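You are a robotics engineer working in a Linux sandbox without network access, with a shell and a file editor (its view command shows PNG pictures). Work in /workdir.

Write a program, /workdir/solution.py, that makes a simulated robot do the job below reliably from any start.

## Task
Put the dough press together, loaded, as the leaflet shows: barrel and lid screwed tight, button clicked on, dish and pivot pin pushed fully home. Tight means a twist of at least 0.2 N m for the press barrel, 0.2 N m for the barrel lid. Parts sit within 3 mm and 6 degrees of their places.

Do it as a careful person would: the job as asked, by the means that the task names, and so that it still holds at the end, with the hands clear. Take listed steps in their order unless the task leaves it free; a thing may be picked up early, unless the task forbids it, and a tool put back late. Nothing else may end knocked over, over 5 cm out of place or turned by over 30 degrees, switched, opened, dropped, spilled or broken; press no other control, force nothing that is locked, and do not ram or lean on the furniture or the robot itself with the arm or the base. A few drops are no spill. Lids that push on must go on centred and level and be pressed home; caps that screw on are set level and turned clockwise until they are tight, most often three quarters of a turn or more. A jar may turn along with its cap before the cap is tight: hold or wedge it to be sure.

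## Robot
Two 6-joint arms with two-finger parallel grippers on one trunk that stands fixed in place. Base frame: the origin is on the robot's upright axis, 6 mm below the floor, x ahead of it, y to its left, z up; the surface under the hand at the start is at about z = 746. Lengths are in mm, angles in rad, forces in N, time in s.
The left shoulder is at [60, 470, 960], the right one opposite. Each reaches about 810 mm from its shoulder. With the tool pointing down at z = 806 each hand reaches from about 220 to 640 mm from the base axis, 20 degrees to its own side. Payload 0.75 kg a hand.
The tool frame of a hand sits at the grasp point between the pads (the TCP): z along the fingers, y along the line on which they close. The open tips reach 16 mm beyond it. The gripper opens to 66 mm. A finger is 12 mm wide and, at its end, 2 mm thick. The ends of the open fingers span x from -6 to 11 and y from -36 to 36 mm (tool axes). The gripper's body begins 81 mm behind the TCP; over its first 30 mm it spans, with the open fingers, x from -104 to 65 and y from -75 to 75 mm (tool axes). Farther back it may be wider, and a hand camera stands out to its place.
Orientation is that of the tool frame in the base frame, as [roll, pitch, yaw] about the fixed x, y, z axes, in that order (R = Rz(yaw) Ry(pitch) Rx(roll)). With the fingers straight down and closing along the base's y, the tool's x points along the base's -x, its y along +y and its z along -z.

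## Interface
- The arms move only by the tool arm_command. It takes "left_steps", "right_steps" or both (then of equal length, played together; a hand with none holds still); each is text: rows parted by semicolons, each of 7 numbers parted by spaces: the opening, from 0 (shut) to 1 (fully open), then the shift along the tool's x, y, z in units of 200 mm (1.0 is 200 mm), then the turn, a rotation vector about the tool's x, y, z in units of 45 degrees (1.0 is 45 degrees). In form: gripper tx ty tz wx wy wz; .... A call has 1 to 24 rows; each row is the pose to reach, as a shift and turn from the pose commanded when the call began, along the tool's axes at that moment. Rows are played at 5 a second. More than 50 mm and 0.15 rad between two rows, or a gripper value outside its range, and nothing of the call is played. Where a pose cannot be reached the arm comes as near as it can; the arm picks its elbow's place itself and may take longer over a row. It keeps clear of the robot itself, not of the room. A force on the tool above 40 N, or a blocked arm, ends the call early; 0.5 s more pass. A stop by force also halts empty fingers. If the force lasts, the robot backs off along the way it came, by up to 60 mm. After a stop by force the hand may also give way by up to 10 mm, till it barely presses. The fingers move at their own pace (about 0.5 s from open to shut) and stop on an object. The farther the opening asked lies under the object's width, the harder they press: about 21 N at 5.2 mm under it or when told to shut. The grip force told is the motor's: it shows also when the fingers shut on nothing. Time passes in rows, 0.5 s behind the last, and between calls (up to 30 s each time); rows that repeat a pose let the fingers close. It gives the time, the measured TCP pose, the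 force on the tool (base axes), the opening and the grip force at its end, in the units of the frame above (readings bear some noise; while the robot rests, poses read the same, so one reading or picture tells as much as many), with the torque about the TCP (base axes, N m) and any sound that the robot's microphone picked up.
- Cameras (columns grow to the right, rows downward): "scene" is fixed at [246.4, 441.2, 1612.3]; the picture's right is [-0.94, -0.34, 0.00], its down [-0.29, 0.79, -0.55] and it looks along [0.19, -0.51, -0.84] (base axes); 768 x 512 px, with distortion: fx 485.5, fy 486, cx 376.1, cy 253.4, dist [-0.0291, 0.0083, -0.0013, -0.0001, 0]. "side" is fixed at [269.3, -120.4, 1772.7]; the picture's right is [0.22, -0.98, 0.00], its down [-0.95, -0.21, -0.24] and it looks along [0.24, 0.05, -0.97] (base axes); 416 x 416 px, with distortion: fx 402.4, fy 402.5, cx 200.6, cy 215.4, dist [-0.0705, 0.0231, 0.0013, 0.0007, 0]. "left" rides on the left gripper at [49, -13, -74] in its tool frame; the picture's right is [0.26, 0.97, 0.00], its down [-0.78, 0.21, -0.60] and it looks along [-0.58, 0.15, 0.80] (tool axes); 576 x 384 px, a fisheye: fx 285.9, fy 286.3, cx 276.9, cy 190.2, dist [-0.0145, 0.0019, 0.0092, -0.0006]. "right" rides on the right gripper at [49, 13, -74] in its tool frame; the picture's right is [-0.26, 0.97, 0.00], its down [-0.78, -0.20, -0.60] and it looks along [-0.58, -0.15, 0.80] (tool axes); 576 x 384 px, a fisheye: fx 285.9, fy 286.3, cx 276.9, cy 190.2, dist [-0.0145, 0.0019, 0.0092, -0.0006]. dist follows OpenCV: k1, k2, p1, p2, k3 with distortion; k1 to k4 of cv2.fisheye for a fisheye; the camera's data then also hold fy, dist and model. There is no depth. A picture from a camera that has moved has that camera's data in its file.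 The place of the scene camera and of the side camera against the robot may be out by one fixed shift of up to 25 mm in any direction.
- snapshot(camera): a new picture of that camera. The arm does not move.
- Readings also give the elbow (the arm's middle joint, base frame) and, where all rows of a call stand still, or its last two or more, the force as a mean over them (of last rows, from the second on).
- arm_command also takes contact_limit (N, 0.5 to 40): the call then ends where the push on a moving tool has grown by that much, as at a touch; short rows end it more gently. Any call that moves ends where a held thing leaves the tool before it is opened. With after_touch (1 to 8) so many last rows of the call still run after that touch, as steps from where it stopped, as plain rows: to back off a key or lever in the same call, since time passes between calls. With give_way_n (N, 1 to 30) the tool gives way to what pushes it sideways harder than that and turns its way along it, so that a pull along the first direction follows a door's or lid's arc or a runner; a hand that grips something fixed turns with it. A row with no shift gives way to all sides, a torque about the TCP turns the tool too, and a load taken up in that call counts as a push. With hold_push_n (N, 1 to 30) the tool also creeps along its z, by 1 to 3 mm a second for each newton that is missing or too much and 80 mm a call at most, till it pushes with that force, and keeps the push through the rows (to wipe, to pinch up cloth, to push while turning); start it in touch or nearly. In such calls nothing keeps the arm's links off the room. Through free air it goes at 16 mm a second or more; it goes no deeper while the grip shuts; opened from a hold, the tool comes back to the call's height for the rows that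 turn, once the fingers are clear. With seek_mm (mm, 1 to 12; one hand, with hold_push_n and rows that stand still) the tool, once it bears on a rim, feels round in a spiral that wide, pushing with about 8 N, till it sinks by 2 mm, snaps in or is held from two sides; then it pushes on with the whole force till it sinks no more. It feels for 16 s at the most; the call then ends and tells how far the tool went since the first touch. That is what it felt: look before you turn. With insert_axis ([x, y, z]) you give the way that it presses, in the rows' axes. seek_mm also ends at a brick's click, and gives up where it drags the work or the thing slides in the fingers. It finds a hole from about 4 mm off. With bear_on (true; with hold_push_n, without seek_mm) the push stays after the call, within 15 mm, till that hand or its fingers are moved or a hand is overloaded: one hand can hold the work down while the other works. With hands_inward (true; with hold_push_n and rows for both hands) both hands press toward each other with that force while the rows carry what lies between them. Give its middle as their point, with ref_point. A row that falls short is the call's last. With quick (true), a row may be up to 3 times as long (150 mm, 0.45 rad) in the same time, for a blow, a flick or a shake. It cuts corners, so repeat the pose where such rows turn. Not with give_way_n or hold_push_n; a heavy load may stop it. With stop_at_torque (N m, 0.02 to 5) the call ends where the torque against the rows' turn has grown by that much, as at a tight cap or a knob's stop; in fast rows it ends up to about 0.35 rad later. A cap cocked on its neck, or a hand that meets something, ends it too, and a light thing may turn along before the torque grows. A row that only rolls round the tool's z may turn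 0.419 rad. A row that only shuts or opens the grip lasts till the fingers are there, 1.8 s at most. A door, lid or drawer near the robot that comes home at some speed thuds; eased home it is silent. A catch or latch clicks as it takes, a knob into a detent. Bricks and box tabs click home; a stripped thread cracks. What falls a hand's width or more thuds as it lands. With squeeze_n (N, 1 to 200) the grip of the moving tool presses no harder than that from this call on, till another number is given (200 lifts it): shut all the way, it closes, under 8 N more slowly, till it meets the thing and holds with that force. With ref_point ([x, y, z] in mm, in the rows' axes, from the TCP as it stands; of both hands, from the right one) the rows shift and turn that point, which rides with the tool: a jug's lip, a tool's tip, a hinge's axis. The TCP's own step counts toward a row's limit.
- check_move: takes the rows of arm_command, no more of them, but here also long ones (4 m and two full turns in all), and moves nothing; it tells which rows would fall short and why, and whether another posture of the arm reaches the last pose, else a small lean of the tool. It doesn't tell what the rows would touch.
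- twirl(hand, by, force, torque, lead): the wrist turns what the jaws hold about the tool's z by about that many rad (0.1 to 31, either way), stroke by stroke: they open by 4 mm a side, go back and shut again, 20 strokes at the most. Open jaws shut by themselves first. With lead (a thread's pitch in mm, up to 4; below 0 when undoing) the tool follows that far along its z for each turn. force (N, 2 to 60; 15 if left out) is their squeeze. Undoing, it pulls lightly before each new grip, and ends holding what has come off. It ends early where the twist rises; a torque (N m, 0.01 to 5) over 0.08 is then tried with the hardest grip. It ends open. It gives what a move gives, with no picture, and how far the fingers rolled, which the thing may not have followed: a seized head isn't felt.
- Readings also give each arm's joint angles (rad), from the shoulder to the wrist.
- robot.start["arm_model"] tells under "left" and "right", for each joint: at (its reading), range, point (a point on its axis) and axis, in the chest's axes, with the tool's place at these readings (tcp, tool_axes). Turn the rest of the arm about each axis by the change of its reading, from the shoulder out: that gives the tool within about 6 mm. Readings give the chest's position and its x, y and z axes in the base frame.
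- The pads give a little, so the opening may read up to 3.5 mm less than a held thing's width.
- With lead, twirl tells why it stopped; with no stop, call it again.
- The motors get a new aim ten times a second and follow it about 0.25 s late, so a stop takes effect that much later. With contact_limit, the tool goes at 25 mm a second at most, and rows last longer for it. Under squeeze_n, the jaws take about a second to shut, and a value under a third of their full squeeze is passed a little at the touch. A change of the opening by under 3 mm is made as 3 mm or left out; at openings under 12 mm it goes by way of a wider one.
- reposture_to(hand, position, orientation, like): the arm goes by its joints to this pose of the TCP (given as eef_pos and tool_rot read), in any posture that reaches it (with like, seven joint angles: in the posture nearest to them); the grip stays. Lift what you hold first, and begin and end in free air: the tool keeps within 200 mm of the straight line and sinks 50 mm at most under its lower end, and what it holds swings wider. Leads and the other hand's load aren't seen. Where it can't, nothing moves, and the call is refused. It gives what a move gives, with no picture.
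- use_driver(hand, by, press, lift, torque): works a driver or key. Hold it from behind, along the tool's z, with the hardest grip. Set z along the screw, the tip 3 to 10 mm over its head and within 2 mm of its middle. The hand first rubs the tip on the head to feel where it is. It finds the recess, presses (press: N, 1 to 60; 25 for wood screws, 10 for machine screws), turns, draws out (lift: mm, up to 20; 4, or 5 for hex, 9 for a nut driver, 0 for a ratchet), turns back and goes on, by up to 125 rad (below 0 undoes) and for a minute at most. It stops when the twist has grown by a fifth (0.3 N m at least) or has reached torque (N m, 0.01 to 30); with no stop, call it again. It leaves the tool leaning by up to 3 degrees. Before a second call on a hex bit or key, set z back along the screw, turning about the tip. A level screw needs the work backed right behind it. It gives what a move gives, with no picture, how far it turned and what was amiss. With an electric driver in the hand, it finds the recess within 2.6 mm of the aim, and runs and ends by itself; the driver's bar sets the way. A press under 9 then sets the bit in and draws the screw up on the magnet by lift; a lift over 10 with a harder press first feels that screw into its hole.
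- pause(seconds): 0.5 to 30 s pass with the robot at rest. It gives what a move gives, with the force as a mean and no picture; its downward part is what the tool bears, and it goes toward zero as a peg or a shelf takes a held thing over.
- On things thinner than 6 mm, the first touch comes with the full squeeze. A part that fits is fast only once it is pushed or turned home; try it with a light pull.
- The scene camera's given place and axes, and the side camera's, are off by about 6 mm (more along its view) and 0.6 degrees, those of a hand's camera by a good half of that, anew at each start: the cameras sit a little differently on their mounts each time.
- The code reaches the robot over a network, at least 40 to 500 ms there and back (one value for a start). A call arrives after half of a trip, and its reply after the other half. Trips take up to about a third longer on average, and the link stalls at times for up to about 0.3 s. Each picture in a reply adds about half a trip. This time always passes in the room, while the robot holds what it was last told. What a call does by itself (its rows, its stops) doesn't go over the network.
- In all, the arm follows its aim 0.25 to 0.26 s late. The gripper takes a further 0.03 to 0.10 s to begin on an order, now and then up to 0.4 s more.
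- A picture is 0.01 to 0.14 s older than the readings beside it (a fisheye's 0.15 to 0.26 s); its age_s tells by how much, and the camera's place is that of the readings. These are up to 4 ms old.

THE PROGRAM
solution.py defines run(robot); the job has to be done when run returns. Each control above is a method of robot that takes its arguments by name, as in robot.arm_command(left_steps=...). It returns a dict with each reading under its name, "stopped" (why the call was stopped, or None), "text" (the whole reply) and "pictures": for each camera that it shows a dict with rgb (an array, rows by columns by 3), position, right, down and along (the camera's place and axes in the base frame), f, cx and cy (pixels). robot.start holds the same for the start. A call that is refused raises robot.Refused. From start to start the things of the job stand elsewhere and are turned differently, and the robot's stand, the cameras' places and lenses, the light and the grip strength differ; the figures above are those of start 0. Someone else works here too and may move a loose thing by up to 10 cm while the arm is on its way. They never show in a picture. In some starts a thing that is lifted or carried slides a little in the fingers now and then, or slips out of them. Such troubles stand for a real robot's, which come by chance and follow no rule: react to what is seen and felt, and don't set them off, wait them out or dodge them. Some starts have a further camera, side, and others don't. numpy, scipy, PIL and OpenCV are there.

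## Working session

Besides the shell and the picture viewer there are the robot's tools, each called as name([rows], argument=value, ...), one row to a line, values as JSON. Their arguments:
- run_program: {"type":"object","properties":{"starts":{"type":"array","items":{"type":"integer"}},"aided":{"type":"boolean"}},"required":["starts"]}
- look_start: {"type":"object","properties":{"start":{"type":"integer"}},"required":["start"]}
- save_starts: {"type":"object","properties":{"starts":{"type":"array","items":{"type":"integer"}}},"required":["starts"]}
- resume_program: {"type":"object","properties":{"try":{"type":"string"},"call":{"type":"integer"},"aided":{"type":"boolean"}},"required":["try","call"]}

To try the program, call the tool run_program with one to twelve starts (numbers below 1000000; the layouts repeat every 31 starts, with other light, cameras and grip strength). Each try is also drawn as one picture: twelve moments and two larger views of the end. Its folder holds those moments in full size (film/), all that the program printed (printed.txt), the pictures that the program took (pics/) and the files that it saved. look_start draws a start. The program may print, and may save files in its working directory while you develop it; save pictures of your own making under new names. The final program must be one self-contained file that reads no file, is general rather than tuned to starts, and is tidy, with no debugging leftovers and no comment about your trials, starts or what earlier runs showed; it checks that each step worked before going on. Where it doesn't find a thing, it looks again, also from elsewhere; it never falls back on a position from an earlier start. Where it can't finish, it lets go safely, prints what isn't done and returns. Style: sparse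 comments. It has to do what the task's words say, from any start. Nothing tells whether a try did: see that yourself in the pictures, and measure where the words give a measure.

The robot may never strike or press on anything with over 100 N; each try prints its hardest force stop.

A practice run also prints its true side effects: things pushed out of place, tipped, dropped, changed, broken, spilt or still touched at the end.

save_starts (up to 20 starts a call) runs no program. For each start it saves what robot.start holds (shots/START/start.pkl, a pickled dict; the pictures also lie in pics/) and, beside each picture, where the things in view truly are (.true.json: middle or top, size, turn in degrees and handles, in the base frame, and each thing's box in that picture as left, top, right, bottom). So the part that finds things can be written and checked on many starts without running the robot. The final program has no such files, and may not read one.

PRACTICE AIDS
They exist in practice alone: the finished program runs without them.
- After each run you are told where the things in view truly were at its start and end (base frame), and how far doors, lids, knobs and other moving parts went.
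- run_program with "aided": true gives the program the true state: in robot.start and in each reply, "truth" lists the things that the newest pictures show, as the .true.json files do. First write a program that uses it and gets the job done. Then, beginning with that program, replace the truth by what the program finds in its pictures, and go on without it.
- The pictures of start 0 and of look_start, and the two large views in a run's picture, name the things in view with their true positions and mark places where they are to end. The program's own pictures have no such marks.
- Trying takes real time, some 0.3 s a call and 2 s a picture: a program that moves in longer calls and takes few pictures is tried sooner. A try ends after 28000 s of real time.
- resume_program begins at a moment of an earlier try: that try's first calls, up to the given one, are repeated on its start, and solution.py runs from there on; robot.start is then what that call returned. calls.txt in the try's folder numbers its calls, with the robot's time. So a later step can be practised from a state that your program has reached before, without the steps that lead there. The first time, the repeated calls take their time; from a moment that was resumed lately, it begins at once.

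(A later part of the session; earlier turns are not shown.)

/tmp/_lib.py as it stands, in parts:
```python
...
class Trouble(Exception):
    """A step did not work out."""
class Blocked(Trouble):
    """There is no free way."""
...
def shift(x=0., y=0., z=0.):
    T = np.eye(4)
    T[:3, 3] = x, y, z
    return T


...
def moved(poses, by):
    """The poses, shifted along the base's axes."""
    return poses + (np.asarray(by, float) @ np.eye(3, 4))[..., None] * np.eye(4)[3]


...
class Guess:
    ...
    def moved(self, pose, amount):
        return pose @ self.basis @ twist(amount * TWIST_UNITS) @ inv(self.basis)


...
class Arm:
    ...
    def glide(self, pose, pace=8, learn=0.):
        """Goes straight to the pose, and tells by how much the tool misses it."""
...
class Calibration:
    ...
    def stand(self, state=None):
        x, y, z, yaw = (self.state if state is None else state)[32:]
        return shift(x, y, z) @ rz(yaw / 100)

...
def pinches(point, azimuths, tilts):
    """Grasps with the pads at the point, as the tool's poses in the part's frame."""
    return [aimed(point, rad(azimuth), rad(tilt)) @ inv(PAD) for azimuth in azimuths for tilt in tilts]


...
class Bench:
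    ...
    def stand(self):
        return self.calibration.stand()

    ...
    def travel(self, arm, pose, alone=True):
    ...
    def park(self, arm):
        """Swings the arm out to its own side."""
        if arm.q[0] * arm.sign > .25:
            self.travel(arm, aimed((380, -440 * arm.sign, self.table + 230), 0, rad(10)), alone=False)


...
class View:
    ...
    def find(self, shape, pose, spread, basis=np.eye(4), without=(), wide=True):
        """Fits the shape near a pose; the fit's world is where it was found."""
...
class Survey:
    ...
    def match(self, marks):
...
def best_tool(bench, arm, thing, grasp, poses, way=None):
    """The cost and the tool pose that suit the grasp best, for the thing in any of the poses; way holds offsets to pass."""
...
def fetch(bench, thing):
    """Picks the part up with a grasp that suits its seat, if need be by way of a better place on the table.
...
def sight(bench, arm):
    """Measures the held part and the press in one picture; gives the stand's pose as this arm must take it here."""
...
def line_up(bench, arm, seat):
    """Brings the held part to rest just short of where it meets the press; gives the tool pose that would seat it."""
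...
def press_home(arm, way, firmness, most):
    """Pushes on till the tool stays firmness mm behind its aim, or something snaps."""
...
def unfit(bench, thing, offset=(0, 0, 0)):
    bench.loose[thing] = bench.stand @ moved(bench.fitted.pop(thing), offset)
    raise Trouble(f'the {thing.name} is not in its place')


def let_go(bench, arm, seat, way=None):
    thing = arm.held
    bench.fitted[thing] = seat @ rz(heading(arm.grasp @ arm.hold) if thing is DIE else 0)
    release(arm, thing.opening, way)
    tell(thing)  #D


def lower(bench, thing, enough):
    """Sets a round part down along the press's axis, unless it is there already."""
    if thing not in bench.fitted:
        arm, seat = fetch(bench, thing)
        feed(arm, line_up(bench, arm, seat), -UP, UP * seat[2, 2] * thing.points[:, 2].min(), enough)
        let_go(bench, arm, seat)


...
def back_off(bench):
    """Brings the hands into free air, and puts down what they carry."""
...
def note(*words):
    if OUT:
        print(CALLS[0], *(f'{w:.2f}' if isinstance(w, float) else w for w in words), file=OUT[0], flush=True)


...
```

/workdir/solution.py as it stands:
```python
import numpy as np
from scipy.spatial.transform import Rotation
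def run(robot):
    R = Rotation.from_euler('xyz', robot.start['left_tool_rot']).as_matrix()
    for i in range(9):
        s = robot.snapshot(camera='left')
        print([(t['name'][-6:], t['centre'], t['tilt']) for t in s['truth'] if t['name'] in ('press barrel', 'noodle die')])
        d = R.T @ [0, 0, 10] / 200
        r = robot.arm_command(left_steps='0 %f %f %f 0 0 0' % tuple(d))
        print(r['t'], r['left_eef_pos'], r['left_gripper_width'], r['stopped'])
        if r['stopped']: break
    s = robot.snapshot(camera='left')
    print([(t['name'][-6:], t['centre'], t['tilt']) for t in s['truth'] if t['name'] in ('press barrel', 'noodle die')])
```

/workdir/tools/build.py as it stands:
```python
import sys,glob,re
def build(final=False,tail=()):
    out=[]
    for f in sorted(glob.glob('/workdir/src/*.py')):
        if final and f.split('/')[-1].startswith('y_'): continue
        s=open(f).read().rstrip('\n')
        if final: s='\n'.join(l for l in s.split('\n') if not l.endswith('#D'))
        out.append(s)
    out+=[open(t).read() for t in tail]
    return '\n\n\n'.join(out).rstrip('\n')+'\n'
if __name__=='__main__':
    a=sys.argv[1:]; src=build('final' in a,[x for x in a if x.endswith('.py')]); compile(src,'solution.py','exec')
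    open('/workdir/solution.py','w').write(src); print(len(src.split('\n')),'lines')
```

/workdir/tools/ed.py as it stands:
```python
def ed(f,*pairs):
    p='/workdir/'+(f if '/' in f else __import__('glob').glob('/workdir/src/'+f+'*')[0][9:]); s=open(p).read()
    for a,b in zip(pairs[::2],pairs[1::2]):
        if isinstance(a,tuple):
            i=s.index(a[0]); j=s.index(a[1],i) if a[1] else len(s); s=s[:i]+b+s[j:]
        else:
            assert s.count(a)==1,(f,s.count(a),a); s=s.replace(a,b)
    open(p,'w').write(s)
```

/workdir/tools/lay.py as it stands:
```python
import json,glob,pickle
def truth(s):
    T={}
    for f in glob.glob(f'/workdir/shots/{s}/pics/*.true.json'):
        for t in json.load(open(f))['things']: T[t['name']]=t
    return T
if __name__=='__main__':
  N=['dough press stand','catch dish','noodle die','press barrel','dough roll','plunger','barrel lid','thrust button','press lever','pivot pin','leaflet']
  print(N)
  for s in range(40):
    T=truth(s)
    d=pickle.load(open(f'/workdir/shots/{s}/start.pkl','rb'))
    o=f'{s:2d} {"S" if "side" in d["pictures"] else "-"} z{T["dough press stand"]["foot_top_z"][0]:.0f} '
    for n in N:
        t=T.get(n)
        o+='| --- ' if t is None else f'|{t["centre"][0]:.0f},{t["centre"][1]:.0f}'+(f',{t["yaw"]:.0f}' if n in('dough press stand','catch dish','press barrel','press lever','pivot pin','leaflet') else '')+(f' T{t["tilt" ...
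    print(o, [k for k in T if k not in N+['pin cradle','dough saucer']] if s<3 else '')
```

View /workdir/v/m.png

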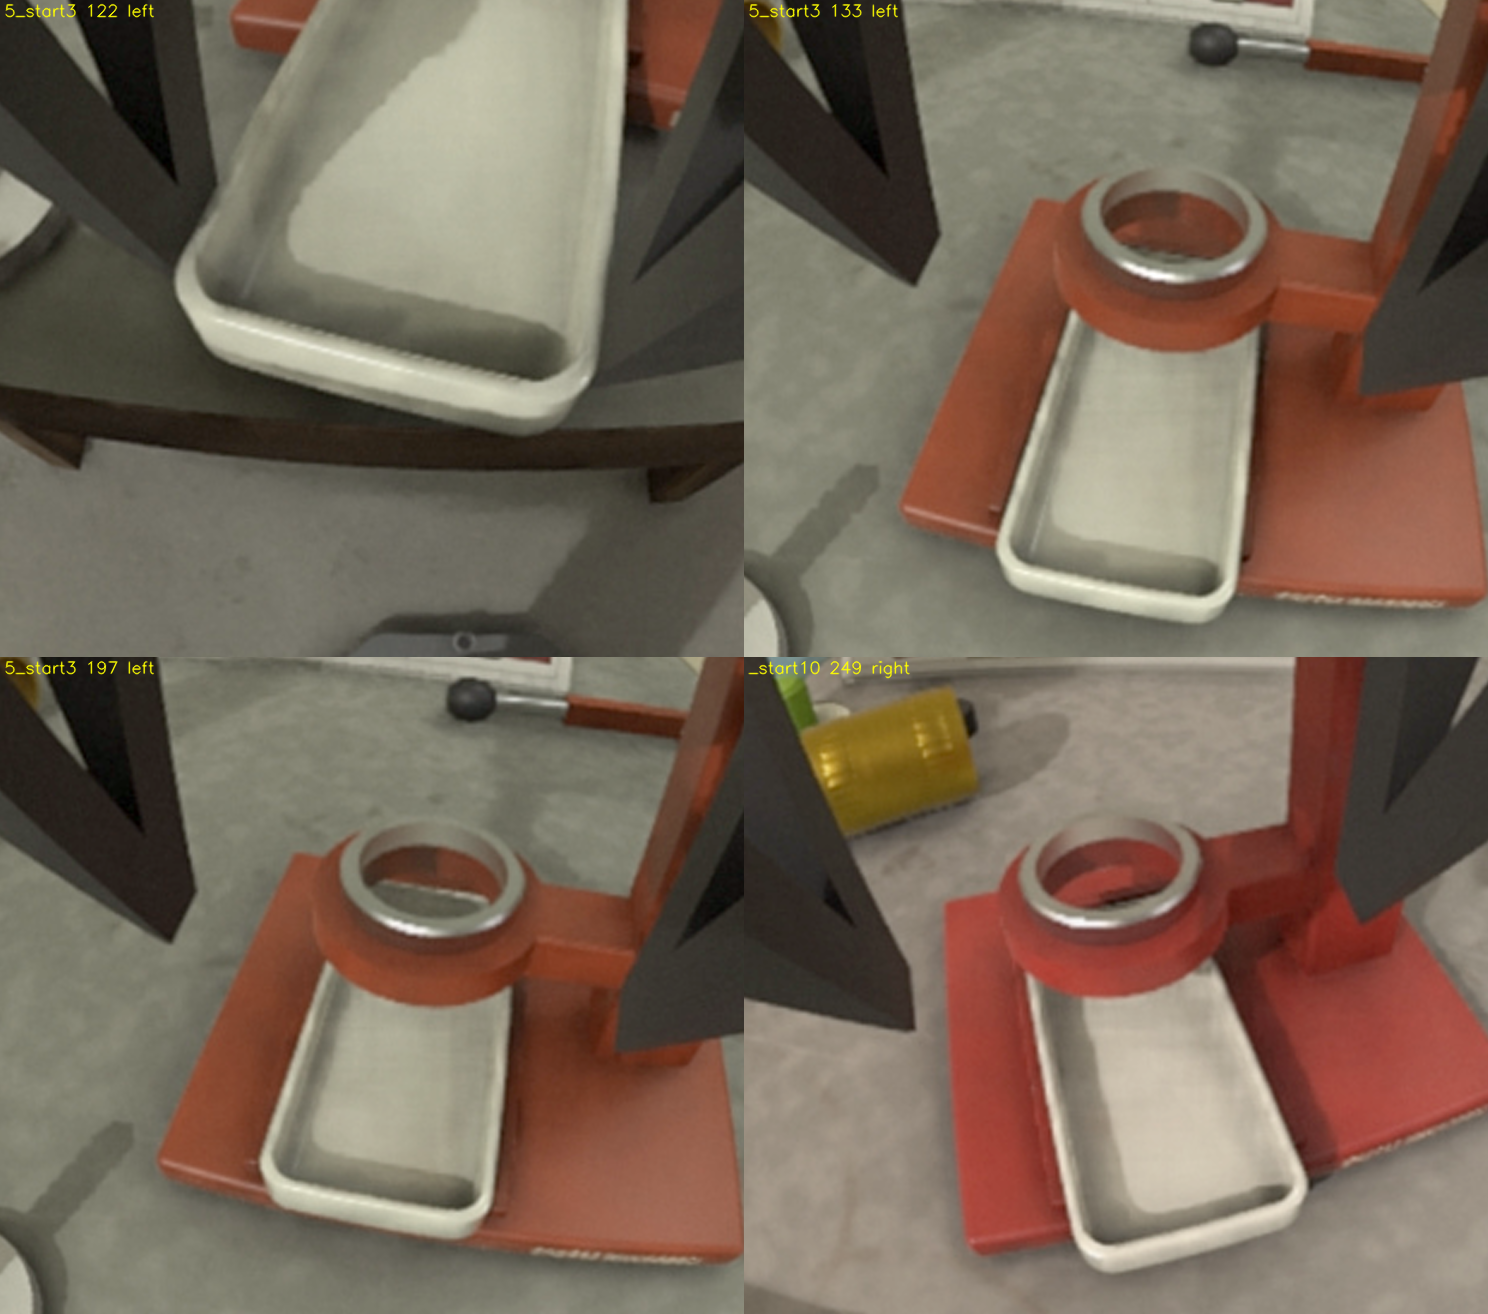

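```bash
cd /workdir && awk '$1>=272 && $1<=288' runs/025_start3/out.txt | cut -c1-170; awk '$1>=228 && $1<=234' runs/025_start4/out.txt | cut -c1-170; SC=3 BOX=200,200,366,330 COLS=3 python3 tools/show.py 025_start3:288,284,286 025_start4:229,231,234 025_start1:262,264,266
```

```text
272 glide left [406.64  87.2  851.  ] miss [-1.11 -0.13 -1.67] [ 0.32 -0.01 -0.45] F [ 1.6 -1.4  2.9] [ 0.18  0.11 -0.04] w 47.40 
273   held die score 0.96 0.71 n 373 moved [-0.05  0.03  0.06] [-0.34 -0.01 -0.16] wide 0.96 0.71 [-0.06  0.03  0.07] [-0.43  0.   -0.2 ]
273   fit ['stand'] score 0.88 n 135 moved [0.12 0.01 0.19] [0.17 0.06 0.02]
274 glide left [406.82  86.9  846.27] miss [-0.47 -0.35  0.07] [-0.27  0.17  0.14] F [ 2.3 -2.   1.7] [ 0.16  0.13 -0.05] w 47.40 
275   held die score 0.93 0.70 n 362 moved [ 0.01  0.   -0.02] [-0.12 -0.   -0.07] wide 0.93 0.70 [ 0.    0.   -0.01] [-0.16 -0.02 -0.08]
275   fit ['stand'] score 0.84 n 123 moved [0.26 0.61 0.09] [ 0.15 -0.04 -0.  ]
276 glide left [406.77  87.55 841.14] miss [ 0.35  1.15 -0.3 ] [ 0.31  0.12 -0.06] F [-0.9  0.4  2.4] [ 0.06  0.15 -0.03] w 47.40 
277 glide left [406.77  87.55 839.14] miss [-0.6  -1.41  0.6 ] [ 0.02 -0.22 -0.23] F [ 2.5 -1.6  1.3] [ 0.17  0.14 -0.06] w 47.40 
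277 TRUE die [ 0.8 -0.6 80. ] yaw -90 tilt 1 [72. 87.]
278 glide left [406.77  87.57 833.74] miss [-0.52 -0.3   0.51] [-0.08  0.08  0.07] F [ 1.5 -2.4  2.4] [ 0.14  0.13 -0.04] w 47.40 
278 feed 1.11 [-0.54 -0.33  0.  ] [0. 0. 0.]
278 TRUE die [ 0.7  0.4 74. ] yaw -90 tilt 1 [66. 81.]
280 grip left 65.60 65.40 0.10 
281 glide left [405.94  87.3  879.14] miss [0.18 1.73 1.6 ] [ 0.04 -0.06 -0.  ] F [-0.9  1.1 -4.2] [-0.15 -0.12  0.02] w 65.40 
281 TRUE die [ 0.7  0.4 73. ] yaw -90 tilt 0 [65. 80.]
282 travel left [301.8   91.93 875.16] q [-1.34  0.36  2.02  1.3   0.84 -2.06] vias 1 miss [-0.93  0.77  0.25] w 65.40 
283   fit ['stand'] score 0.76 n 297 moved [ 1.33  1.49 -0.47] [ 0.09 -0.15 -0.21]
283   fit ['die'] score 0.37 n 84 moved [-0.22 -0.43  0.  ] [ 0.12 -1.47 -0.3 ]
284 travel left [311.51 126.92 875.16] q [-1.18  0.19  2.31  1.82  0.51 -2.22] vias 0 miss [-0.12 -0.02 -1.14] w 65.40 
285   fit ['stand'] score 0.81 n 364 moved [0.47 0.6  0.02] [ 0.14  0.09 -0.22]
285   fit ['die'] score 0.31 n 72 moved [0.1  0.34 0.01] [ 0.24 -2.01  0.61]
286 travel left [380.  440.  977.9] q [-0.12 -0.19  2.08  0.06  1.09 -0.06] vias 0 miss [ 1.3  -1.52 -0.45] w 65.40 
287 travel right [310.58  58.32 875.54] q [ 1.34  0.66  1.44 -1.03  0.85  1.76] vias 1 miss [-1.66  2.56  1.15] w 65.70 
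288   fit ['stand'] score 0.82 n 297 moved [ 0.94 -0.19  0.37] [-0.1   0.21 -0.17]
288   fit ['die'] score 0.24 n 63 moved [-0.03 -0.44  0.04] [ 0.04 -0.73 -1.09]
288 TROUBLE Trouble('the die is not in its place') seat_die>offset_seen>unfit
228 travel left [327.65  97.95 854.66] q [-1.13  0.31  2.21  1.81  0.46 -2.3 ] vias 0 miss [ 1.38 -2.74  2.13] w 65.50 
229   fit ['stand'] score 0.85 n 365 moved [ 1.64 -0.67 -0.36] [ 0.16 -0.02  0.35]
229   fit ['die'] score 0.45 n 98 moved [-0.33  0.33 -0.68] [-0.15  0.1   0.49]
230 travel left [317.56  66.27 854.66] q [-1.29  0.45  1.93  1.25  0.78 -2.08] vias 0 miss [-0.04 -0.53  0.46] w 65.50 
231   fit ['stand'] score 0.86 n 346 moved [ 0.51 -0.51 -0.19] [0.05 0.23 0.47]
231   fit ['die'] score 0.41 n 95 moved [-0.4   0.26 -0.43] [0.1  0.04 0.26]
232 travel left [380.   440.   961.43] q [-0.09 -0.18  2.12 -0.04  1.01 -0.07] vias 0 miss [1.04 0.27 0.67] w 65.50 
233 travel right [313.41  28.52 860.31] q [ 1.34  0.63  1.57 -1.16  0.82  1.78] vias 1 miss [-1.12 -0.07  0.7 ] w 65.90 
234   fit ['stand'] score 0.84 n 285 moved [ 1.04 -1.63  0.08] [-0.07  0.02  0.17]
234   fit ['die'] score 0.29 n 74 moved [-0.15  0.54 -0.21] [0.4  0.12 0.09]
234 TROUBLE Trouble('the die is not in its place') seat_die>offset_seen>unfit
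```

View /workdir/v/m.png

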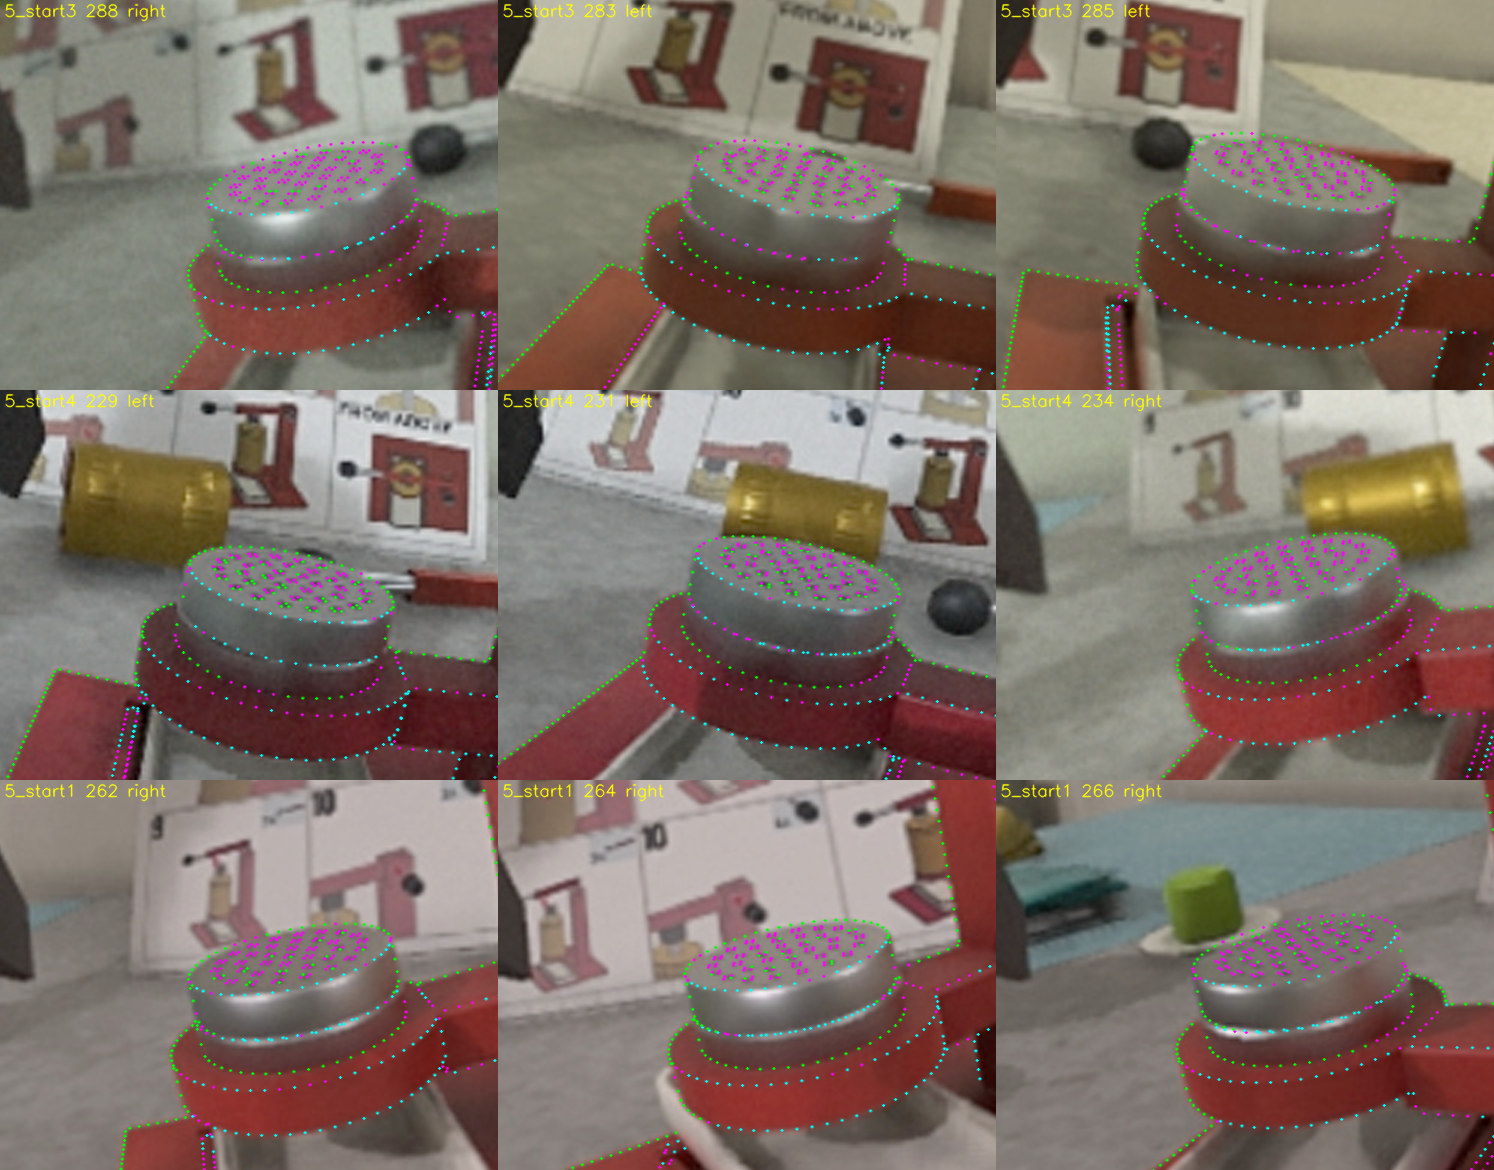

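```bash
cd /workdir && python3 - <<'E'
import sys; sys.path.insert(0,'tools')
from ed import ed
ed('k_',
"SEATS = {DISH: shift(0, -21, 14),", "SEATS = {DISH: shift(0, -23.6, 16.1),",
"WAYS[DISH] = np.array([(0, -80, 40), (0, -68, 5), (0, 0, 0)])", "WAYS[DISH] = np.array([(0, -78, 38), (0, -66, 3), (0, -18, -2)])",
"FLIP = rx(np.pi)\n", """POKES = {DISH: pinches((0, -62, 11), (90, 270), TILTS[:3]), BUTTON: pinches((0, 0, 21), range(0, 360, 15), TILTS[:2])}
FLIP, INWARD = rx(np.pi), np.array([0., 1., 0.])
""",
"def offset_seen(", '''def poke(bench, thing, way, short, *effort):
    """Pushes a part that is short mm from its seat home with the fingertips."""
    offsets = np.array([30 * UP, 0 * UP, 8 * way]) - (short + 8) * way
    cost, arm, touch = min(((best_tool(bench, arm, thing, touch, [bench.stand @ SEATS[thing]], offsets @ bench.stand[:3, :3].T)[0], arm, touch)
                            for arm, touch in itertools.product(bench.arms, POKES[thing])), key=first)
    if cost == np.inf:
        raise Blocked(f'the {thing.name} is out of reach')
    arm.opening, touch = OPEN / 2, SEATS[thing] @ touch
    bench.travel(arm, bench.stand @ moved(touch, offsets[0]))
    stand, arm.opening = sight(bench, arm), thing.width / 3
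    for offset in (offsets[1] + 12 * UP, offsets[1], -3 * way):
        arm.glide(stand @ moved(touch, offset), 4, .3)
    press_home(arm, stand[:3, :3] @ way, *effort)
    snapped = 'snap' in arm.heard
    arm.glide(stand @ moved(touch, -8 * way), 4)
    arm.glide(arm.haven, 10, .3)
    return snapped


def offset_seen(''',
("def slide_dish_in", "def screw_barrel_on"), '''def slide_dish_in(bench):
    if DISH not in bench.fitted:
        arm, seat = fetch(bench, DISH)
        tool = line_up(bench, arm, seat)
        for offset in ((0, -54, -2), WAYS[DISH][2]):
            arm.glide(moved(tool, bench.stand[:3, :3] @ offset), 4)
        let_go(bench, arm, seat)
    for firmness in (4, 7, 10):
        poke(bench, DISH, INWARD, 22, firmness, 2 * firmness + 8)
        if abs(offset_seen(bench, DISH, (2, 6, 1, .5, .5, 2), (15, 28, 5))[1:]).max() < 1.3:
            return
    raise Trouble('the dish does not go home')


def seat_die(bench):
    lower(bench, DIE, 1.5)
    offset = offset_seen(bench, DIE, (1.5, 1.5, 2, 1.5, 1.5, 20), (12, 22, 2))
    if norm(offset) > 2.5:
        unfit(bench, DIE, offset)


''',
"""        note('SNAP', arm.heard)  #D
        let_go(bench, arm, seat)
""", """        note('SNAP', arm.heard)  #D
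        snapped = 'snap' in arm.heard
        let_go(bench, arm, seat)
        if not snapped:
            offset_seen(bench, BUTTON, (1.5, 1.5, 3, 2, 2, .1))
            note('POKED', poke(bench, BUTTON, -UP, 5, 34, 50))
""")
ed('m_', ("    except (Trouble, robot.Refused) as trouble:\n        print", None), """    except (Trouble, robot.Refused) as trouble:
        print(f'Gave up because {trouble}. Not done: {", ".join(left)}.')
        with contextlib.suppress(Trouble, robot.Refused):
            back_off(bench)
    for arm in bench.arms:
        with contextlib.suppress(Trouble, robot.Refused):
            bench.park(arm)
""")
ed('a_', "import copy\n", "import contextlib\nimport copy\n")
from lay import truth
import collections
c=collections.defaultdict(set)
for n in range(40):
    for k,v in truth(n).items(): c[k].add(v['tilt'])
print({k:v for k,v in c.items()})
E
python3 tools/build.py dev/t_run.py
```

```text
2156 lines
Traceback (most recent call last):
  File "<stdin>", line 73, in <module>
KeyError: 'tilt'
```

run_program(starts=[1,3,5,6,10,2], aided=true)

```text
start 1: the program ran to its end; ended at 1293 s after 623 calls; force stops 0; side effects: press dough broken; picture: runs/027_start1/film.png
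truly, at the start (base frame, mm): dough press stand middle [454.0, 145.0, 837.0], turned -36.0 degrees; catch dish middle [336.0, 417.0, 743.0], turned 70.0 degrees; noodle die middle [281.0, 46.0, 741.0], turned 34.0 degrees; dough roll middle [475.0, 403.0, 759.0], turned -81.0 degrees; plunger middle [328.0, -47.0, 763.0], turned -103.0 degrees; press lever middle [507.0, -109.0, 745.0], turned -78.0 degrees; pivot pin middle [433.0, -94.0, 748.0], turned -84.0 degrees; press barrel middle [238.0, 292.0, 763.0], turned -14.0 degrees; barrel lid middle [265.0, -144.0, 744.0], turned -89.0 degrees; thrust button middle [606.0, -121.0, 742.0], turned 138.0 degrees; pin cradle middle [431.0, -95.0, 742.0], turned -83.0 degrees; dough saucer middle [475.0, 403.0, 741.0], turned -81.0 degrees; blue tiffin tin middle [542.0, -358.0, 755.0], turned 6.0 degrees; leaflet middle [726.0, 107.0, 867.0], turned -83.0 degrees
truly, at the end (base frame, mm): dough press stand middle [424.0, 60.0, 837.0], turned -69.0 degrees; catch dish middle [399.0, 73.0, 758.0], turned -69.0 degrees; noodle die middle [420.0, 83.0, 806.0], turned -115.0 degrees; dough roll middle [418.0, 83.0, 831.0], turned -121.0 degrees; plunger middle [421.0, 82.0, 878.0], turned -86.0 degrees; press lever middle [416.0, 97.0, 923.0], turned -69.0 degrees; pivot pin middle [441.0, 14.0, 927.0], turned -70.0 degrees; press barrel middle [421.0, 83.0, 834.0], turned 55.0 degrees; barrel lid middle [421.0, 83.0, 876.0], turned -33.0 degrees; thrust button middle [421.0, 82.0, 907.0], turned 113.0 degrees; pink tray middle [355.0, -474.0, 749.0], turned -84.0 degrees; dough saucer middle [475.0, 403.0, 741.0], turned -81.0 degrees; folded teal t-shirt middle [338.0, 621.0, 764.0]; folded grey t-shirt middle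 [334.0, 614.0, 744.0]; blue tiffin tin middle [542.0, -358.0, 755.0], turned 6.0 degrees; tiffin lid middle [559.0, -518.0, 748.0], turned -84.0 degrees

start 3: the program ran to its end; ended at 1698 s after 947 calls; force stops 2, the hardest at 40 N; side effects: none; picture: runs/027_start3/film.png
truly, at the start (base frame, mm): dough press stand middle [478.0, 78.0, 851.0], turned -113.0 degrees; catch dish middle [317.0, 337.0, 757.0], turned -101.0 degrees; noodle die middle [448.0, 322.0, 756.0], turned 70.0 degrees; dough roll middle [470.0, 469.0, 773.0], turned -81.0 degrees; plunger middle [329.0, 77.0, 777.0], turned -89.0 degrees; press lever middle [635.0, -22.0, 760.0], turned -84.0 degrees; pivot pin middle [533.0, -102.0, 762.0], turned -75.0 degrees; press barrel middle [576.0, 358.0, 777.0], turned 70.0 degrees; barrel lid middle [411.0, -94.0, 758.0], turned 22.0 degrees; thrust button middle [340.0, -27.0, 757.0], turned 124.0 degrees; pin cradle middle [531.0, -103.0, 756.0], turned -74.0 degrees; dough saucer middle [470.0, 469.0, 755.0], turned -81.0 degrees; leaflet middle [785.0, 196.0, 881.0], turned -93.0 degrees; pink tray middle [458.0, -397.0, 763.0], turned -83.0 degrees
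truly, at the end (base frame, mm): dough press stand middle [388.0, 44.0, 851.0], turned -98.0 degrees; catch dish middle [374.0, 67.0, 772.0], turned -98.0 degrees; noodle die middle [396.0, 65.0, 821.0], turned 163.0 degrees; dough roll middle [395.0, 63.0, 848.0], turned -174.0 degrees; plunger middle [396.0, 66.0, 896.0], turned -129.0 degrees; press lever middle [425.0, 156.0, 759.0], turned 163.0 degrees; pivot pin middle [533.0, -101.0, 762.0], turned -76.0 degrees; press barrel middle [396.0, 66.0, 849.0], turned -149.0 degrees; barrel lid middle [396.0, 66.0, 890.0], turned 93.0 degrees; thrust button middle [396.0, 66.0, 925.0], turned 67.0 degrees; pink tray middle [458.0, -397.0, 763.0], turned -83.0 degrees; dough saucer middle [470.0, 469.0, 755.0], turned -81.0 degrees; folded teal t-shirt middle [431.0, 698.0, 778.0]; folded grey t-shirt middle [427.0, 691.0, 758.0]; tiffin lid middle [662.0, -438.0, 762.0], turned -83.0 degrees; blue tiffin tin middle [643.0, -280.0, 769.0], turned 7.0 degrees
Gave up because the lever is not in its place. Not done: the lever, the pin.

start 5: the program ran to its end; ended at 1541 s after 864 calls; force stops 1, the hardest at 44 N; side effects: press dough broken; picture: runs/027_start5/film.png
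truly, at the start (base frame, mm): dough press stand middle [428.0, 53.0, 847.0], turned 84.0 degrees; catch dish middle [521.0, 240.0, 752.0], turned 94.0 degrees; noodle die middle [342.0, 374.0, 751.0], turned -101.0 degrees; dough roll middle [462.0, 365.0, 769.0], turned -96.0 degrees; plunger middle [297.0, 159.0, 772.0], turned -87.0 degrees; press lever middle [552.0, -161.0, 755.0], turned -99.0 degrees; pivot pin middle [456.0, -167.0, 758.0], turned -126.0 degrees; press barrel middle [378.0, 245.0, 772.0], turned -93.0 degrees; barrel lid middle [273.0, -168.0, 753.0], turned 11.0 degrees; thrust button middle [275.0, 43.0, 752.0], turned 93.0 degrees; pin cradle middle [454.0, -166.0, 752.0], turned -125.0 degrees; dough saucer middle [462.0, 365.0, 750.0], turned -96.0 degrees
truly, at the end (base frame, mm): dough press stand middle [441.0, 74.0, 847.0], turned -35.0 degrees; catch dish middle [413.0, 73.0, 767.0], turned -36.0 degrees; noodle die middle [426.0, 91.0, 816.0], turned 55.0 degrees; dough roll middle [424.0, 93.0, 841.0], turned -133.0 degrees; plunger middle [425.0, 92.0, 888.0], turned -78.0 degrees; press lever middle [413.0, 101.0, 934.0], turned -36.0 degrees; pivot pin middle [481.0, 46.0, 937.0], turned -38.0 degrees; press barrel middle [425.0, 91.0, 844.0], turned 5.0 degrees; barrel lid middle [425.0, 91.0, 886.0], turned 61.0 degrees; thrust button middle [426.0, 92.0, 918.0], turned 131.0 degrees; pink tray middle [308.0, -481.0, 759.0], turned -95.0 degrees; dough saucer middle [462.0, 365.0, 750.0], turned -96.0 degrees; blue tiffin tin middle [514.0, -404.0, 765.0], turned -5.0 degrees; tiffin lid middle [500.0, -564.0, 758.0], turned -95.0 degrees; folded teal t-shirt middle [502.0, 596.0, 773.0]; folded grey t-shirt middle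 [496.0, 590.0, 753.0]

start 6: the program ran to its end; ended at 1271 s after 693 calls; force stops 0; side effects: press dough broken; picture: runs/027_start6/film.png
truly, at the start (base frame, mm): dough press stand middle [546.0, 27.0, 844.0], turned -85.0 degrees; catch dish middle [291.0, 255.0, 749.0], turned 170.0 degrees; noodle die middle [402.0, 37.0, 748.0], turned -41.0 degrees; dough roll middle [423.0, 233.0, 766.0], turned -104.0 degrees; plunger middle [291.0, -33.0, 769.0], turned -118.0 degrees; press lever middle [516.0, -252.0, 752.0], turned -76.0 degrees; pivot pin middle [314.0, -253.0, 755.0], turned -89.0 degrees; press barrel middle [270.0, 64.0, 769.0], turned 158.0 degrees; barrel lid middle [398.0, -176.0, 750.0], turned -109.0 degrees; thrust button middle [289.0, -144.0, 749.0], turned 148.0 degrees; pin cradle middle [312.0, -254.0, 749.0], turned -88.0 degrees; dough saucer middle [423.0, 233.0, 747.0], turned -104.0 degrees
truly, at the end (base frame, mm): dough press stand middle [418.0, 38.0, 844.0], turned -37.0 degrees; catch dish middle [391.0, 38.0, 764.0], turned -37.0 degrees; noodle die middle [403.0, 56.0, 813.0], turned -156.0 degrees; dough roll middle [405.0, 56.0, 838.0], turned -153.0 degrees; plunger middle [404.0, 56.0, 884.0], turned -81.0 degrees; press lever middle [392.0, 67.0, 929.0], turned -38.0 degrees; pivot pin middle [457.0, 8.0, 934.0], turned -39.0 degrees; press barrel middle [403.0, 56.0, 841.0], turned -124.0 degrees; barrel lid middle [403.0, 56.0, 883.0], turned 62.0 degrees; thrust button middle [404.0, 56.0, 913.0], turned 155.0 degrees; folded teal t-shirt middle [459.0, 478.0, 770.0]; folded grey t-shirt middle [453.0, 472.0, 750.0]; blue tiffin tin middle [499.0, -521.0, 762.0], turned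 -3.0 degrees; pink tray middle [295.0, -604.0, 756.0], turned -93.0 degrees; pin cradle middle [314.0, -251.0, 749.0], turned -89.0 degrees; dough saucer middle [423.0, 233.0, 747.0], turned -104.0 degrees

start 10: the program ran to its end; ended at 1160 s after 634 calls; force stops 0; side effects: none; picture: runs/027_start10/film.png
truly, at the start (base frame, mm): dough press stand middle [464.0, 6.0, 851.0], turned -93.0 degrees; catch dish middle [316.0, 68.0, 757.0], turned -69.0 degrees; noodle die middle [386.0, 222.0, 756.0], turned -91.0 degrees; dough roll middle [584.0, 285.0, 773.0], turned -94.0 degrees; plunger middle [325.0, -126.0, 777.0], turned 132.0 degrees; press lever middle [581.0, -217.0, 760.0], turned -72.0 degrees; pivot pin middle [359.0, -238.0, 762.0], turned -62.0 degrees; press barrel middle [507.0, 166.0, 777.0], turned -61.0 degrees; barrel lid middle [473.0, -182.0, 758.0], turned -94.0 degrees; thrust button middle [587.0, 164.0, 757.0], turned -128.0 degrees; pin cradle middle [357.0, -241.0, 756.0], turned -61.0 degrees; dough saucer middle [584.0, 285.0, 755.0], turned -94.0 degrees; blue tiffin tin middle [542.0, -476.0, 769.0], turned -3.0 degrees; pink tray middle [339.0, -560.0, 763.0], turned -93.0 degrees; leaflet middle [762.0, 77.0, 881.0], turned -94.0 degrees
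truly, at the end (base frame, mm): dough press stand middle [386.0, 25.0, 851.0], turned -71.0 degrees; catch dish middle [363.0, 41.0, 772.0], turned -72.0 degrees; noodle die middle [384.0, 48.0, 821.0], turned 48.0 degrees; dough roll middle [383.0, 45.0, 847.0], turned -143.0 degrees; plunger middle [384.0, 48.0, 894.0], turned 163.0 degrees; press lever middle [379.0, 63.0, 939.0], turned -71.0 degrees; pivot pin middle [402.0, -22.0, 942.0], turned -72.0 degrees; press barrel middle [384.0, 48.0, 849.0], turned 105.0 degrees; barrel lid middle [384.0, 48.0, 891.0], turned -36.0 degrees; thrust button middle [384.0, 48.0, 923.0], turned -163.0 degrees; folded teal t-shirt middle [499.0, 523.0, 778.0]; pink tray middle [339.0, -560.0, 763.0], turned -93.0 degrees; folded grey t-shirt middle [493.0, 517.0, 758.0]; blue tiffin tin middle [542.0, -476.0, 769.0], turned -3.0 degrees; pin cradle middle [357.0, -240.0, 756.0], turned -61.0 degrees; tiffin lid middle [533.0, -636.0, 762.0], turned -93.0 degrees

start 2: the program ran to its end; ended at 1408 s after 721 calls; force stops 0; side effects: press dough broken; picture: runs/027_start2/film.png
truly, at the start (base frame, mm): dough press stand middle [506.0, 50.0, 850.0], turned -79.0 degrees; catch dish middle [509.0, 222.0, 756.0], turned -85.0 degrees; noodle die middle [361.0, 18.0, 755.0], turned -51.0 degrees; dough roll middle [627.0, 330.0, 772.0], turned -107.0 degrees; plunger middle [425.0, -95.0, 776.0], turned -1.0 degrees; press lever middle [646.0, -95.0, 759.0], turned -97.0 degrees; pivot pin middle [559.0, -219.0, 761.0], turned -120.0 degrees; press barrel middle [668.0, 106.0, 776.0], turned 60.0 degrees; barrel lid middle [357.0, -194.0, 757.0], turned 122.0 degrees; thrust button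 middle [361.0, 188.0, 756.0], turned 142.0 degrees; pin cradle middle [556.0, -219.0, 755.0], turned -119.0 degrees; pink tray middle [422.0, -498.0, 762.0], turned -93.0 degrees
truly, at the end (base frame, mm): dough press stand middle [420.0, 27.0, 850.0], turned -56.0 degrees; catch dish middle [393.0, 37.0, 771.0], turned 124.0 degrees; noodle die middle [411.0, 48.0, 820.0], turned 5.0 degrees; dough roll middle [413.0, 49.0, 845.0], turned -137.0 degrees; plunger middle [411.0, 48.0, 892.0], turned -27.0 degrees; press lever middle [403.0, 62.0, 937.0], turned -56.0 degrees; pivot pin middle [447.0, -14.0, 940.0], turned -58.0 degrees; press barrel middle [411.0, 48.0, 848.0], turned -106.0 degrees; barrel lid middle [411.0, 48.0, 889.0], turned -61.0 degrees; thrust button middle [411.0, 48.0, 921.0], turned 171.0 degrees; pink tray middle [422.0, -498.0, 762.0], turned -93.0 degrees; folded teal t-shirt middle [575.0, 586.0, 777.0]; folded grey t-shirt middle [569.0, 580.0, 757.0]; blue tiffin tin middle [625.0, -413.0, 768.0], turned -3.0 degrees; dough saucer middle [627.0, 330.0, 754.0], turned -107.0 degrees; tiffin lid middle [617.0, -572.0, 761.0], turned -93.0 degrees
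```

```bash
cd /workdir; for s in 1 2 3 5 6 10; do echo "--- $s"; awk '/===== the button/,/===== the lever/' runs/027_start$s/out.txt | grep -E "SNAP|POKED|SEEN|TROUBLE|STOP|heard" | cut -c1-200; done
```

```text
--- 1
487 SNAP 
492 SEEN button [ 0.47  0.29 -2.54] [0.54 0.39 0.  ] 0.96
510 glide left [422.61  80.11 908.83] miss [ 1.97 -1.02 17.62] [-0.99 -1.11  0.12] F [-1.5  2.5 19.1] [0.36 0.31 0.02] w 9.20 heard: snap
512 POKED True
515 SEEN button [-0.85 -0.99 -5.42] [ 1.49 -0.34  0.  ] 0.98
--- 2
622 glide left [416.49  48.51 909.94] miss [ 1.1  -1.31 19.46] [-1.6  -1.27 -0.29] F [ 0.6  1.3 21.5] [0.28 0.16 0.02] w 27.60 heard: snap
622 SNAP snap
628 SEEN button [ 0.26 -0.53 -4.75] [ 1.48 -0.69  0.  ] 0.98
--- 3
552 glide left [397.89  66.4  915.4 ] miss [ 1.76 -1.94 16.5 ] [-1.29 -1.31  0.06] F [-2.   3.3 20.4] [ 0.2   0.2  -0.01] w 26.70 heard: snap
552 SNAP snap
557 SEEN button [ 0.31 -0.44 -0.77] [ 0.88  0.46 -0.  ] 0.85
--- 5
714 SNAP 
716 grip left 45.70 46.00 0.10 heard: snap
720 SEEN button [-0.28 -0.48 -3.32] [ 1.17 -0.29 -0.  ] 0.94
742 STOP stopped in row 3 (left hand): the force on the tool passed its limit at 44 N (the readings are from after the stop); the commanded pose is now the measured one
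742 TROUBLE Stopped('the left arm stopped: stopped in row 3 (left hand): the force on the tool passed its limit at 44 N (the readings are from after the stop); the commanded pose is now the measured o
781 SEEN button [-0.64 -0.28 -2.8 ] [ 0.85 -0.26 -0.  ] 0.91
--- 6
587 SNAP 
593 SEEN button [-0.88 -0.45 -4.2 ] [ 1.73 -0.75 -0.  ] 0.96
608 glide left [401.18  55.8  922.63] miss [ 0.7  -0.96 13.75] [-0.98 -0.98 -0.06] F [-2.9  4.1 19.9] [0.18 0.04 0.03] w 8.60 heard: snap
610 POKED True
613 SEEN button [-0.71 -0.63 -4.41] [ 1.58 -0.55  0.  ] 0.97
--- 10
519 SNAP 
525 SEEN button [-0.43 -1.19 -3.99] [ 1.32 -0.54 -0.  ] 0.92
543 glide left [383.04  45.93 922.01] miss [ 1.03 -1.47 21.97] [-1.55 -1.19 -0.01] F [-4.4  6.  25.9] [0.19 0.26 0.03] w 9.90 heard: snap
545 POKED True
548 SEEN button [-0.29 -1.   -3.85] [ 1.37 -0.57 -0.  ] 0.97
```

```bash
cd /workdir && cat > tools/pr.py <<'E'
"""pr.py RUN step : compact glide/TRUE table"""
import sys,re
t=open(f'/workdir/runs/{sys.argv[1]}/out.txt').read()
i=t.index('===== the '+sys.argv[2]); j=t.find('=====',i+8); lo,hi=(int(v) for v in (sys.argv[3:5] or (0,99999)))
out=[]
for l in t[i:j].split('\n')[1:]:
    if not l or not l.split()[0].isdigit() or not lo<=int(l.split()[0])<=hi: continue
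    l=re.sub(r'-?\d+\.\d*',lambda m:f'{float(m[0]):.1f}'.removesuffix('.0') if 'score' not in l else m[0],l); l=re.sub(r' +',' ',l).replace('[ ','[').replace(' ]',']')
    m=re.match(r'(\d+) glide (\w)\w+ (\[.*?\]) miss (\[.*?\]) \[.*?\] F (\[.*?\]) \[.*?\] w (\S+) ?(.*)',l)
    if m: l=f'{m[1]}{m[2]} {m[3]} m{m[4]} F{m[5]} {m[7]}'
    if ' TRUE ' in l: out[-1]+=' T:'+l.split(' TRUE ')[1]
    else: out.append(l[:150])
print('\n'.join(out))
E
python3 tools/pr.py 027_start10 button | tail -32; python3 tools/pr.py 027_start1 button | tail -22
```

```text
524 travel right [282.2 22.1 983] q [1.4 0.4 1.5 -0.9 1 1.6] vias 0 miss [0.2 -0.6 2.7] w 65.5 
525 fit ['stand'] score 0.94 n 188 moved [0.54 0.54 -0.33] [0.16 0.35 -0.49]
525 fit ['button'] score 0.92 n 43 moved [-1.09 0.05 -3.98] [-0.13 -1.42 -0.]
525 SEEN button [-0.4 -1.2 -4] [1.3 -0.5 -0] 0.9 T:button [0 0.2 174] yaw -91 tilt 0 [166 183] T:stand [382.8 47.9 748] -72 tilt 0
526 travel right [380 -440 977] q [0.1 -0.2 2.1 0 1.1 0.1] vias 0 miss [0.3 -0 0.1] w 65.5 
527 travel left [383.9 45.6 991.8] q [-0.9 0.5 1.1 -0.1 1.4 0.1] vias 0 miss [-0.3 0.3 -0.6] w 32.9 
528 fit ['stand'] score 0.94 n 289 moved [-0.65 0.38 0.2] [0.01 -0.06 0.22]
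529l [383 45.9 974] m[-0.4 -0.5 1.9] F[0.4 -1.2 3.1] 
530l [383 45.9 962] m[-0.1 -1 1.4] F[0.9 -0.9 2.5] 
531l [383 45.9 952] m[-0.3 -0.4 -0.1] F[0.4 -0.8 3.8] 
532l [383 45.9 949.5] m[-0.6 -0.4 0.9] F[-0.3 -0.9 4] 
533l [383 45.9 947] m[-0.1 -0.6 0.8] F[1.2 -0.5 4.7] 
534l [383 45.9 944.5] m[0.3 -1 2.8] F[1.8 -1.3 7.8] 
535l [383 45.9 942] m[-0 -0.9 3.2] F[2.8 -2 8.5] 
536l [383 45.9 939.5] m[0.2 -1 5.2] F[1.9 -2.2 9.8] 
537l [383 45.9 937] m[0.5 -1.4 6.2] F[2.3 -2.9 13.1] 
538l [383 45.9 934.5] m[0.6 -1.3 7.6] F[2.2 -3.2 15.3] 
539l [383 45.9 932] m[0.7 -1.2 9.7] F[3.1 -0.5 17.4] 
540l [383 45.9 929.5] m[0.7 -1.2 12] F[0.7 -1.2 19.2] 
541l [383 45.9 927] m[0.7 -1.2 14.4] F[0.9 -0.2 19.8] 
542l [383 45.9 924.5] m[0.8 -1.4 16.7] F[-0.5 1.5 20.1] 
543l [383 45.9 922] m[1 -1.5 22] F[-4.4 6 25.9] heard: snap
544l [383 45.9 957] m[-1.2 0.6 4.2] F[-2.1 2.2 -4.5] 
545l [383.9 45.6 991.8] m[0.4 2 1.5] F[-1 1.9 -3.6] 
545 POKED True
546 travel left [380 440 977] q [-0.1 -0.2 2.1 -0 1.1 -0.1] vias 0 miss [0.6 0.4 -1.6] w 9.9 
547 travel right [282.4 22.4 983] q [1.4 0.4 1.5 -0.9 1 1.6] vias 0 miss [1.4 0.7 2] w 65.5 
548 fit ['stand'] score 0.93 n 180 moved [0.42 -0.27 -0.26] [0.14 0.34 -0.36]
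548 fit ['button'] score 0.97 n 46 moved [-0.86 -0.02 -3.84] [-0.15 -1.48 -0.]
548 SEEN button [-0.3 -1 -3.9] [1.4 -0.6 -0] 1 T:button [0 0.2 175] yaw -91 tilt 0 [167 183] T:stand [382.8 47.9 748] -72 tilt 0
549 CHECKPOINT click_button_on 1032.7 cpu 40.2
549 
499l [422.6 80.2 936.3] m[0.4 0.5 0.7] F[1.9 -1.2 5.9] 
500l [422.6 80.2 933.8] m[0.5 -0.3 1.9] F[3.2 -1.6 6.6] 
501l [422.6 80.2 931.3] m[0.9 -0.2 3.9] F[1.8 -1 6.5] 
502l [422.6 80.2 928.8] m[1.5 -0.8 6.2] F[1.5 -1.5 8.3] 
503l [422.6 80.2 926.3] m[1.6 -0.8 7.3] F[-0.1 -0.2 8.9] 
504l [422.6 80.2 923.8] m[1.7 -0.9 9.5] F[-0.4 0.1 11.3] 
505l [422.6 80.2 921.3] m[1.6 -0.6 10.3] F[0.9 -1 13.7] 
506l [422.6 80.2 918.8] m[1.7 -0.7 11.2] F[1.1 -1.6 17.3] 
507l [422.6 80.2 916.3] m[1.8 -0.8 13.3] F[-0.2 0.8 17.8] 
508l [422.6 80.1 913.8] m[2.1 -1.1 15.1] F[-0.1 1.9 18.8] 
509l [422.6 80.1 911.3] m[2.2 -1.2 17.3] F[-1.3 2.5 18.2] 
510l [422.6 80.1 908.8] m[2 -1 17.6] F[-1.5 2.5 19.1] heard: snap
511l [422.5 80.3 943.8] m[0.3 -0.6 0] F[-1.1 1.6 -4.2] 
512l [422.3 78.9 978.4] m[0.3 -0 -1.3] F[-0.1 1.5 -5.5] 
512 POKED True
513 travel left [380 440 963.6] q [-0.1 -0.2 2.1 0.1 1 -0.1] vias 0 miss [1.1 -0.8 -0.7] w 9.2 
514 travel right [325.4 57.2 966.6] q [1.3 0.6 1.3 -0.8 1 1.6] vias 0 miss [0.1 0 0.9] w 65.9 
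515 fit ['stand'] score 0.91 n 181 moved [1.47 0.97 -0.37] [0.26 0.39 0.8]
515 fit ['button'] score 0.98 n 46 moved [-1.05 0.5 -5.41] [0.21 -1.51 -0.01]
515 SEEN button [-0.8 -1 -5.4] [1.5 -0.3 0] 1 T:button [-0 0.4 173] yaw -178 tilt 0 [165 181] T:stand [420.6 82.8 734] -69 tilt 0
516 CHECKPOINT click_button_on 1096.3 cpu 42.5
516 
```

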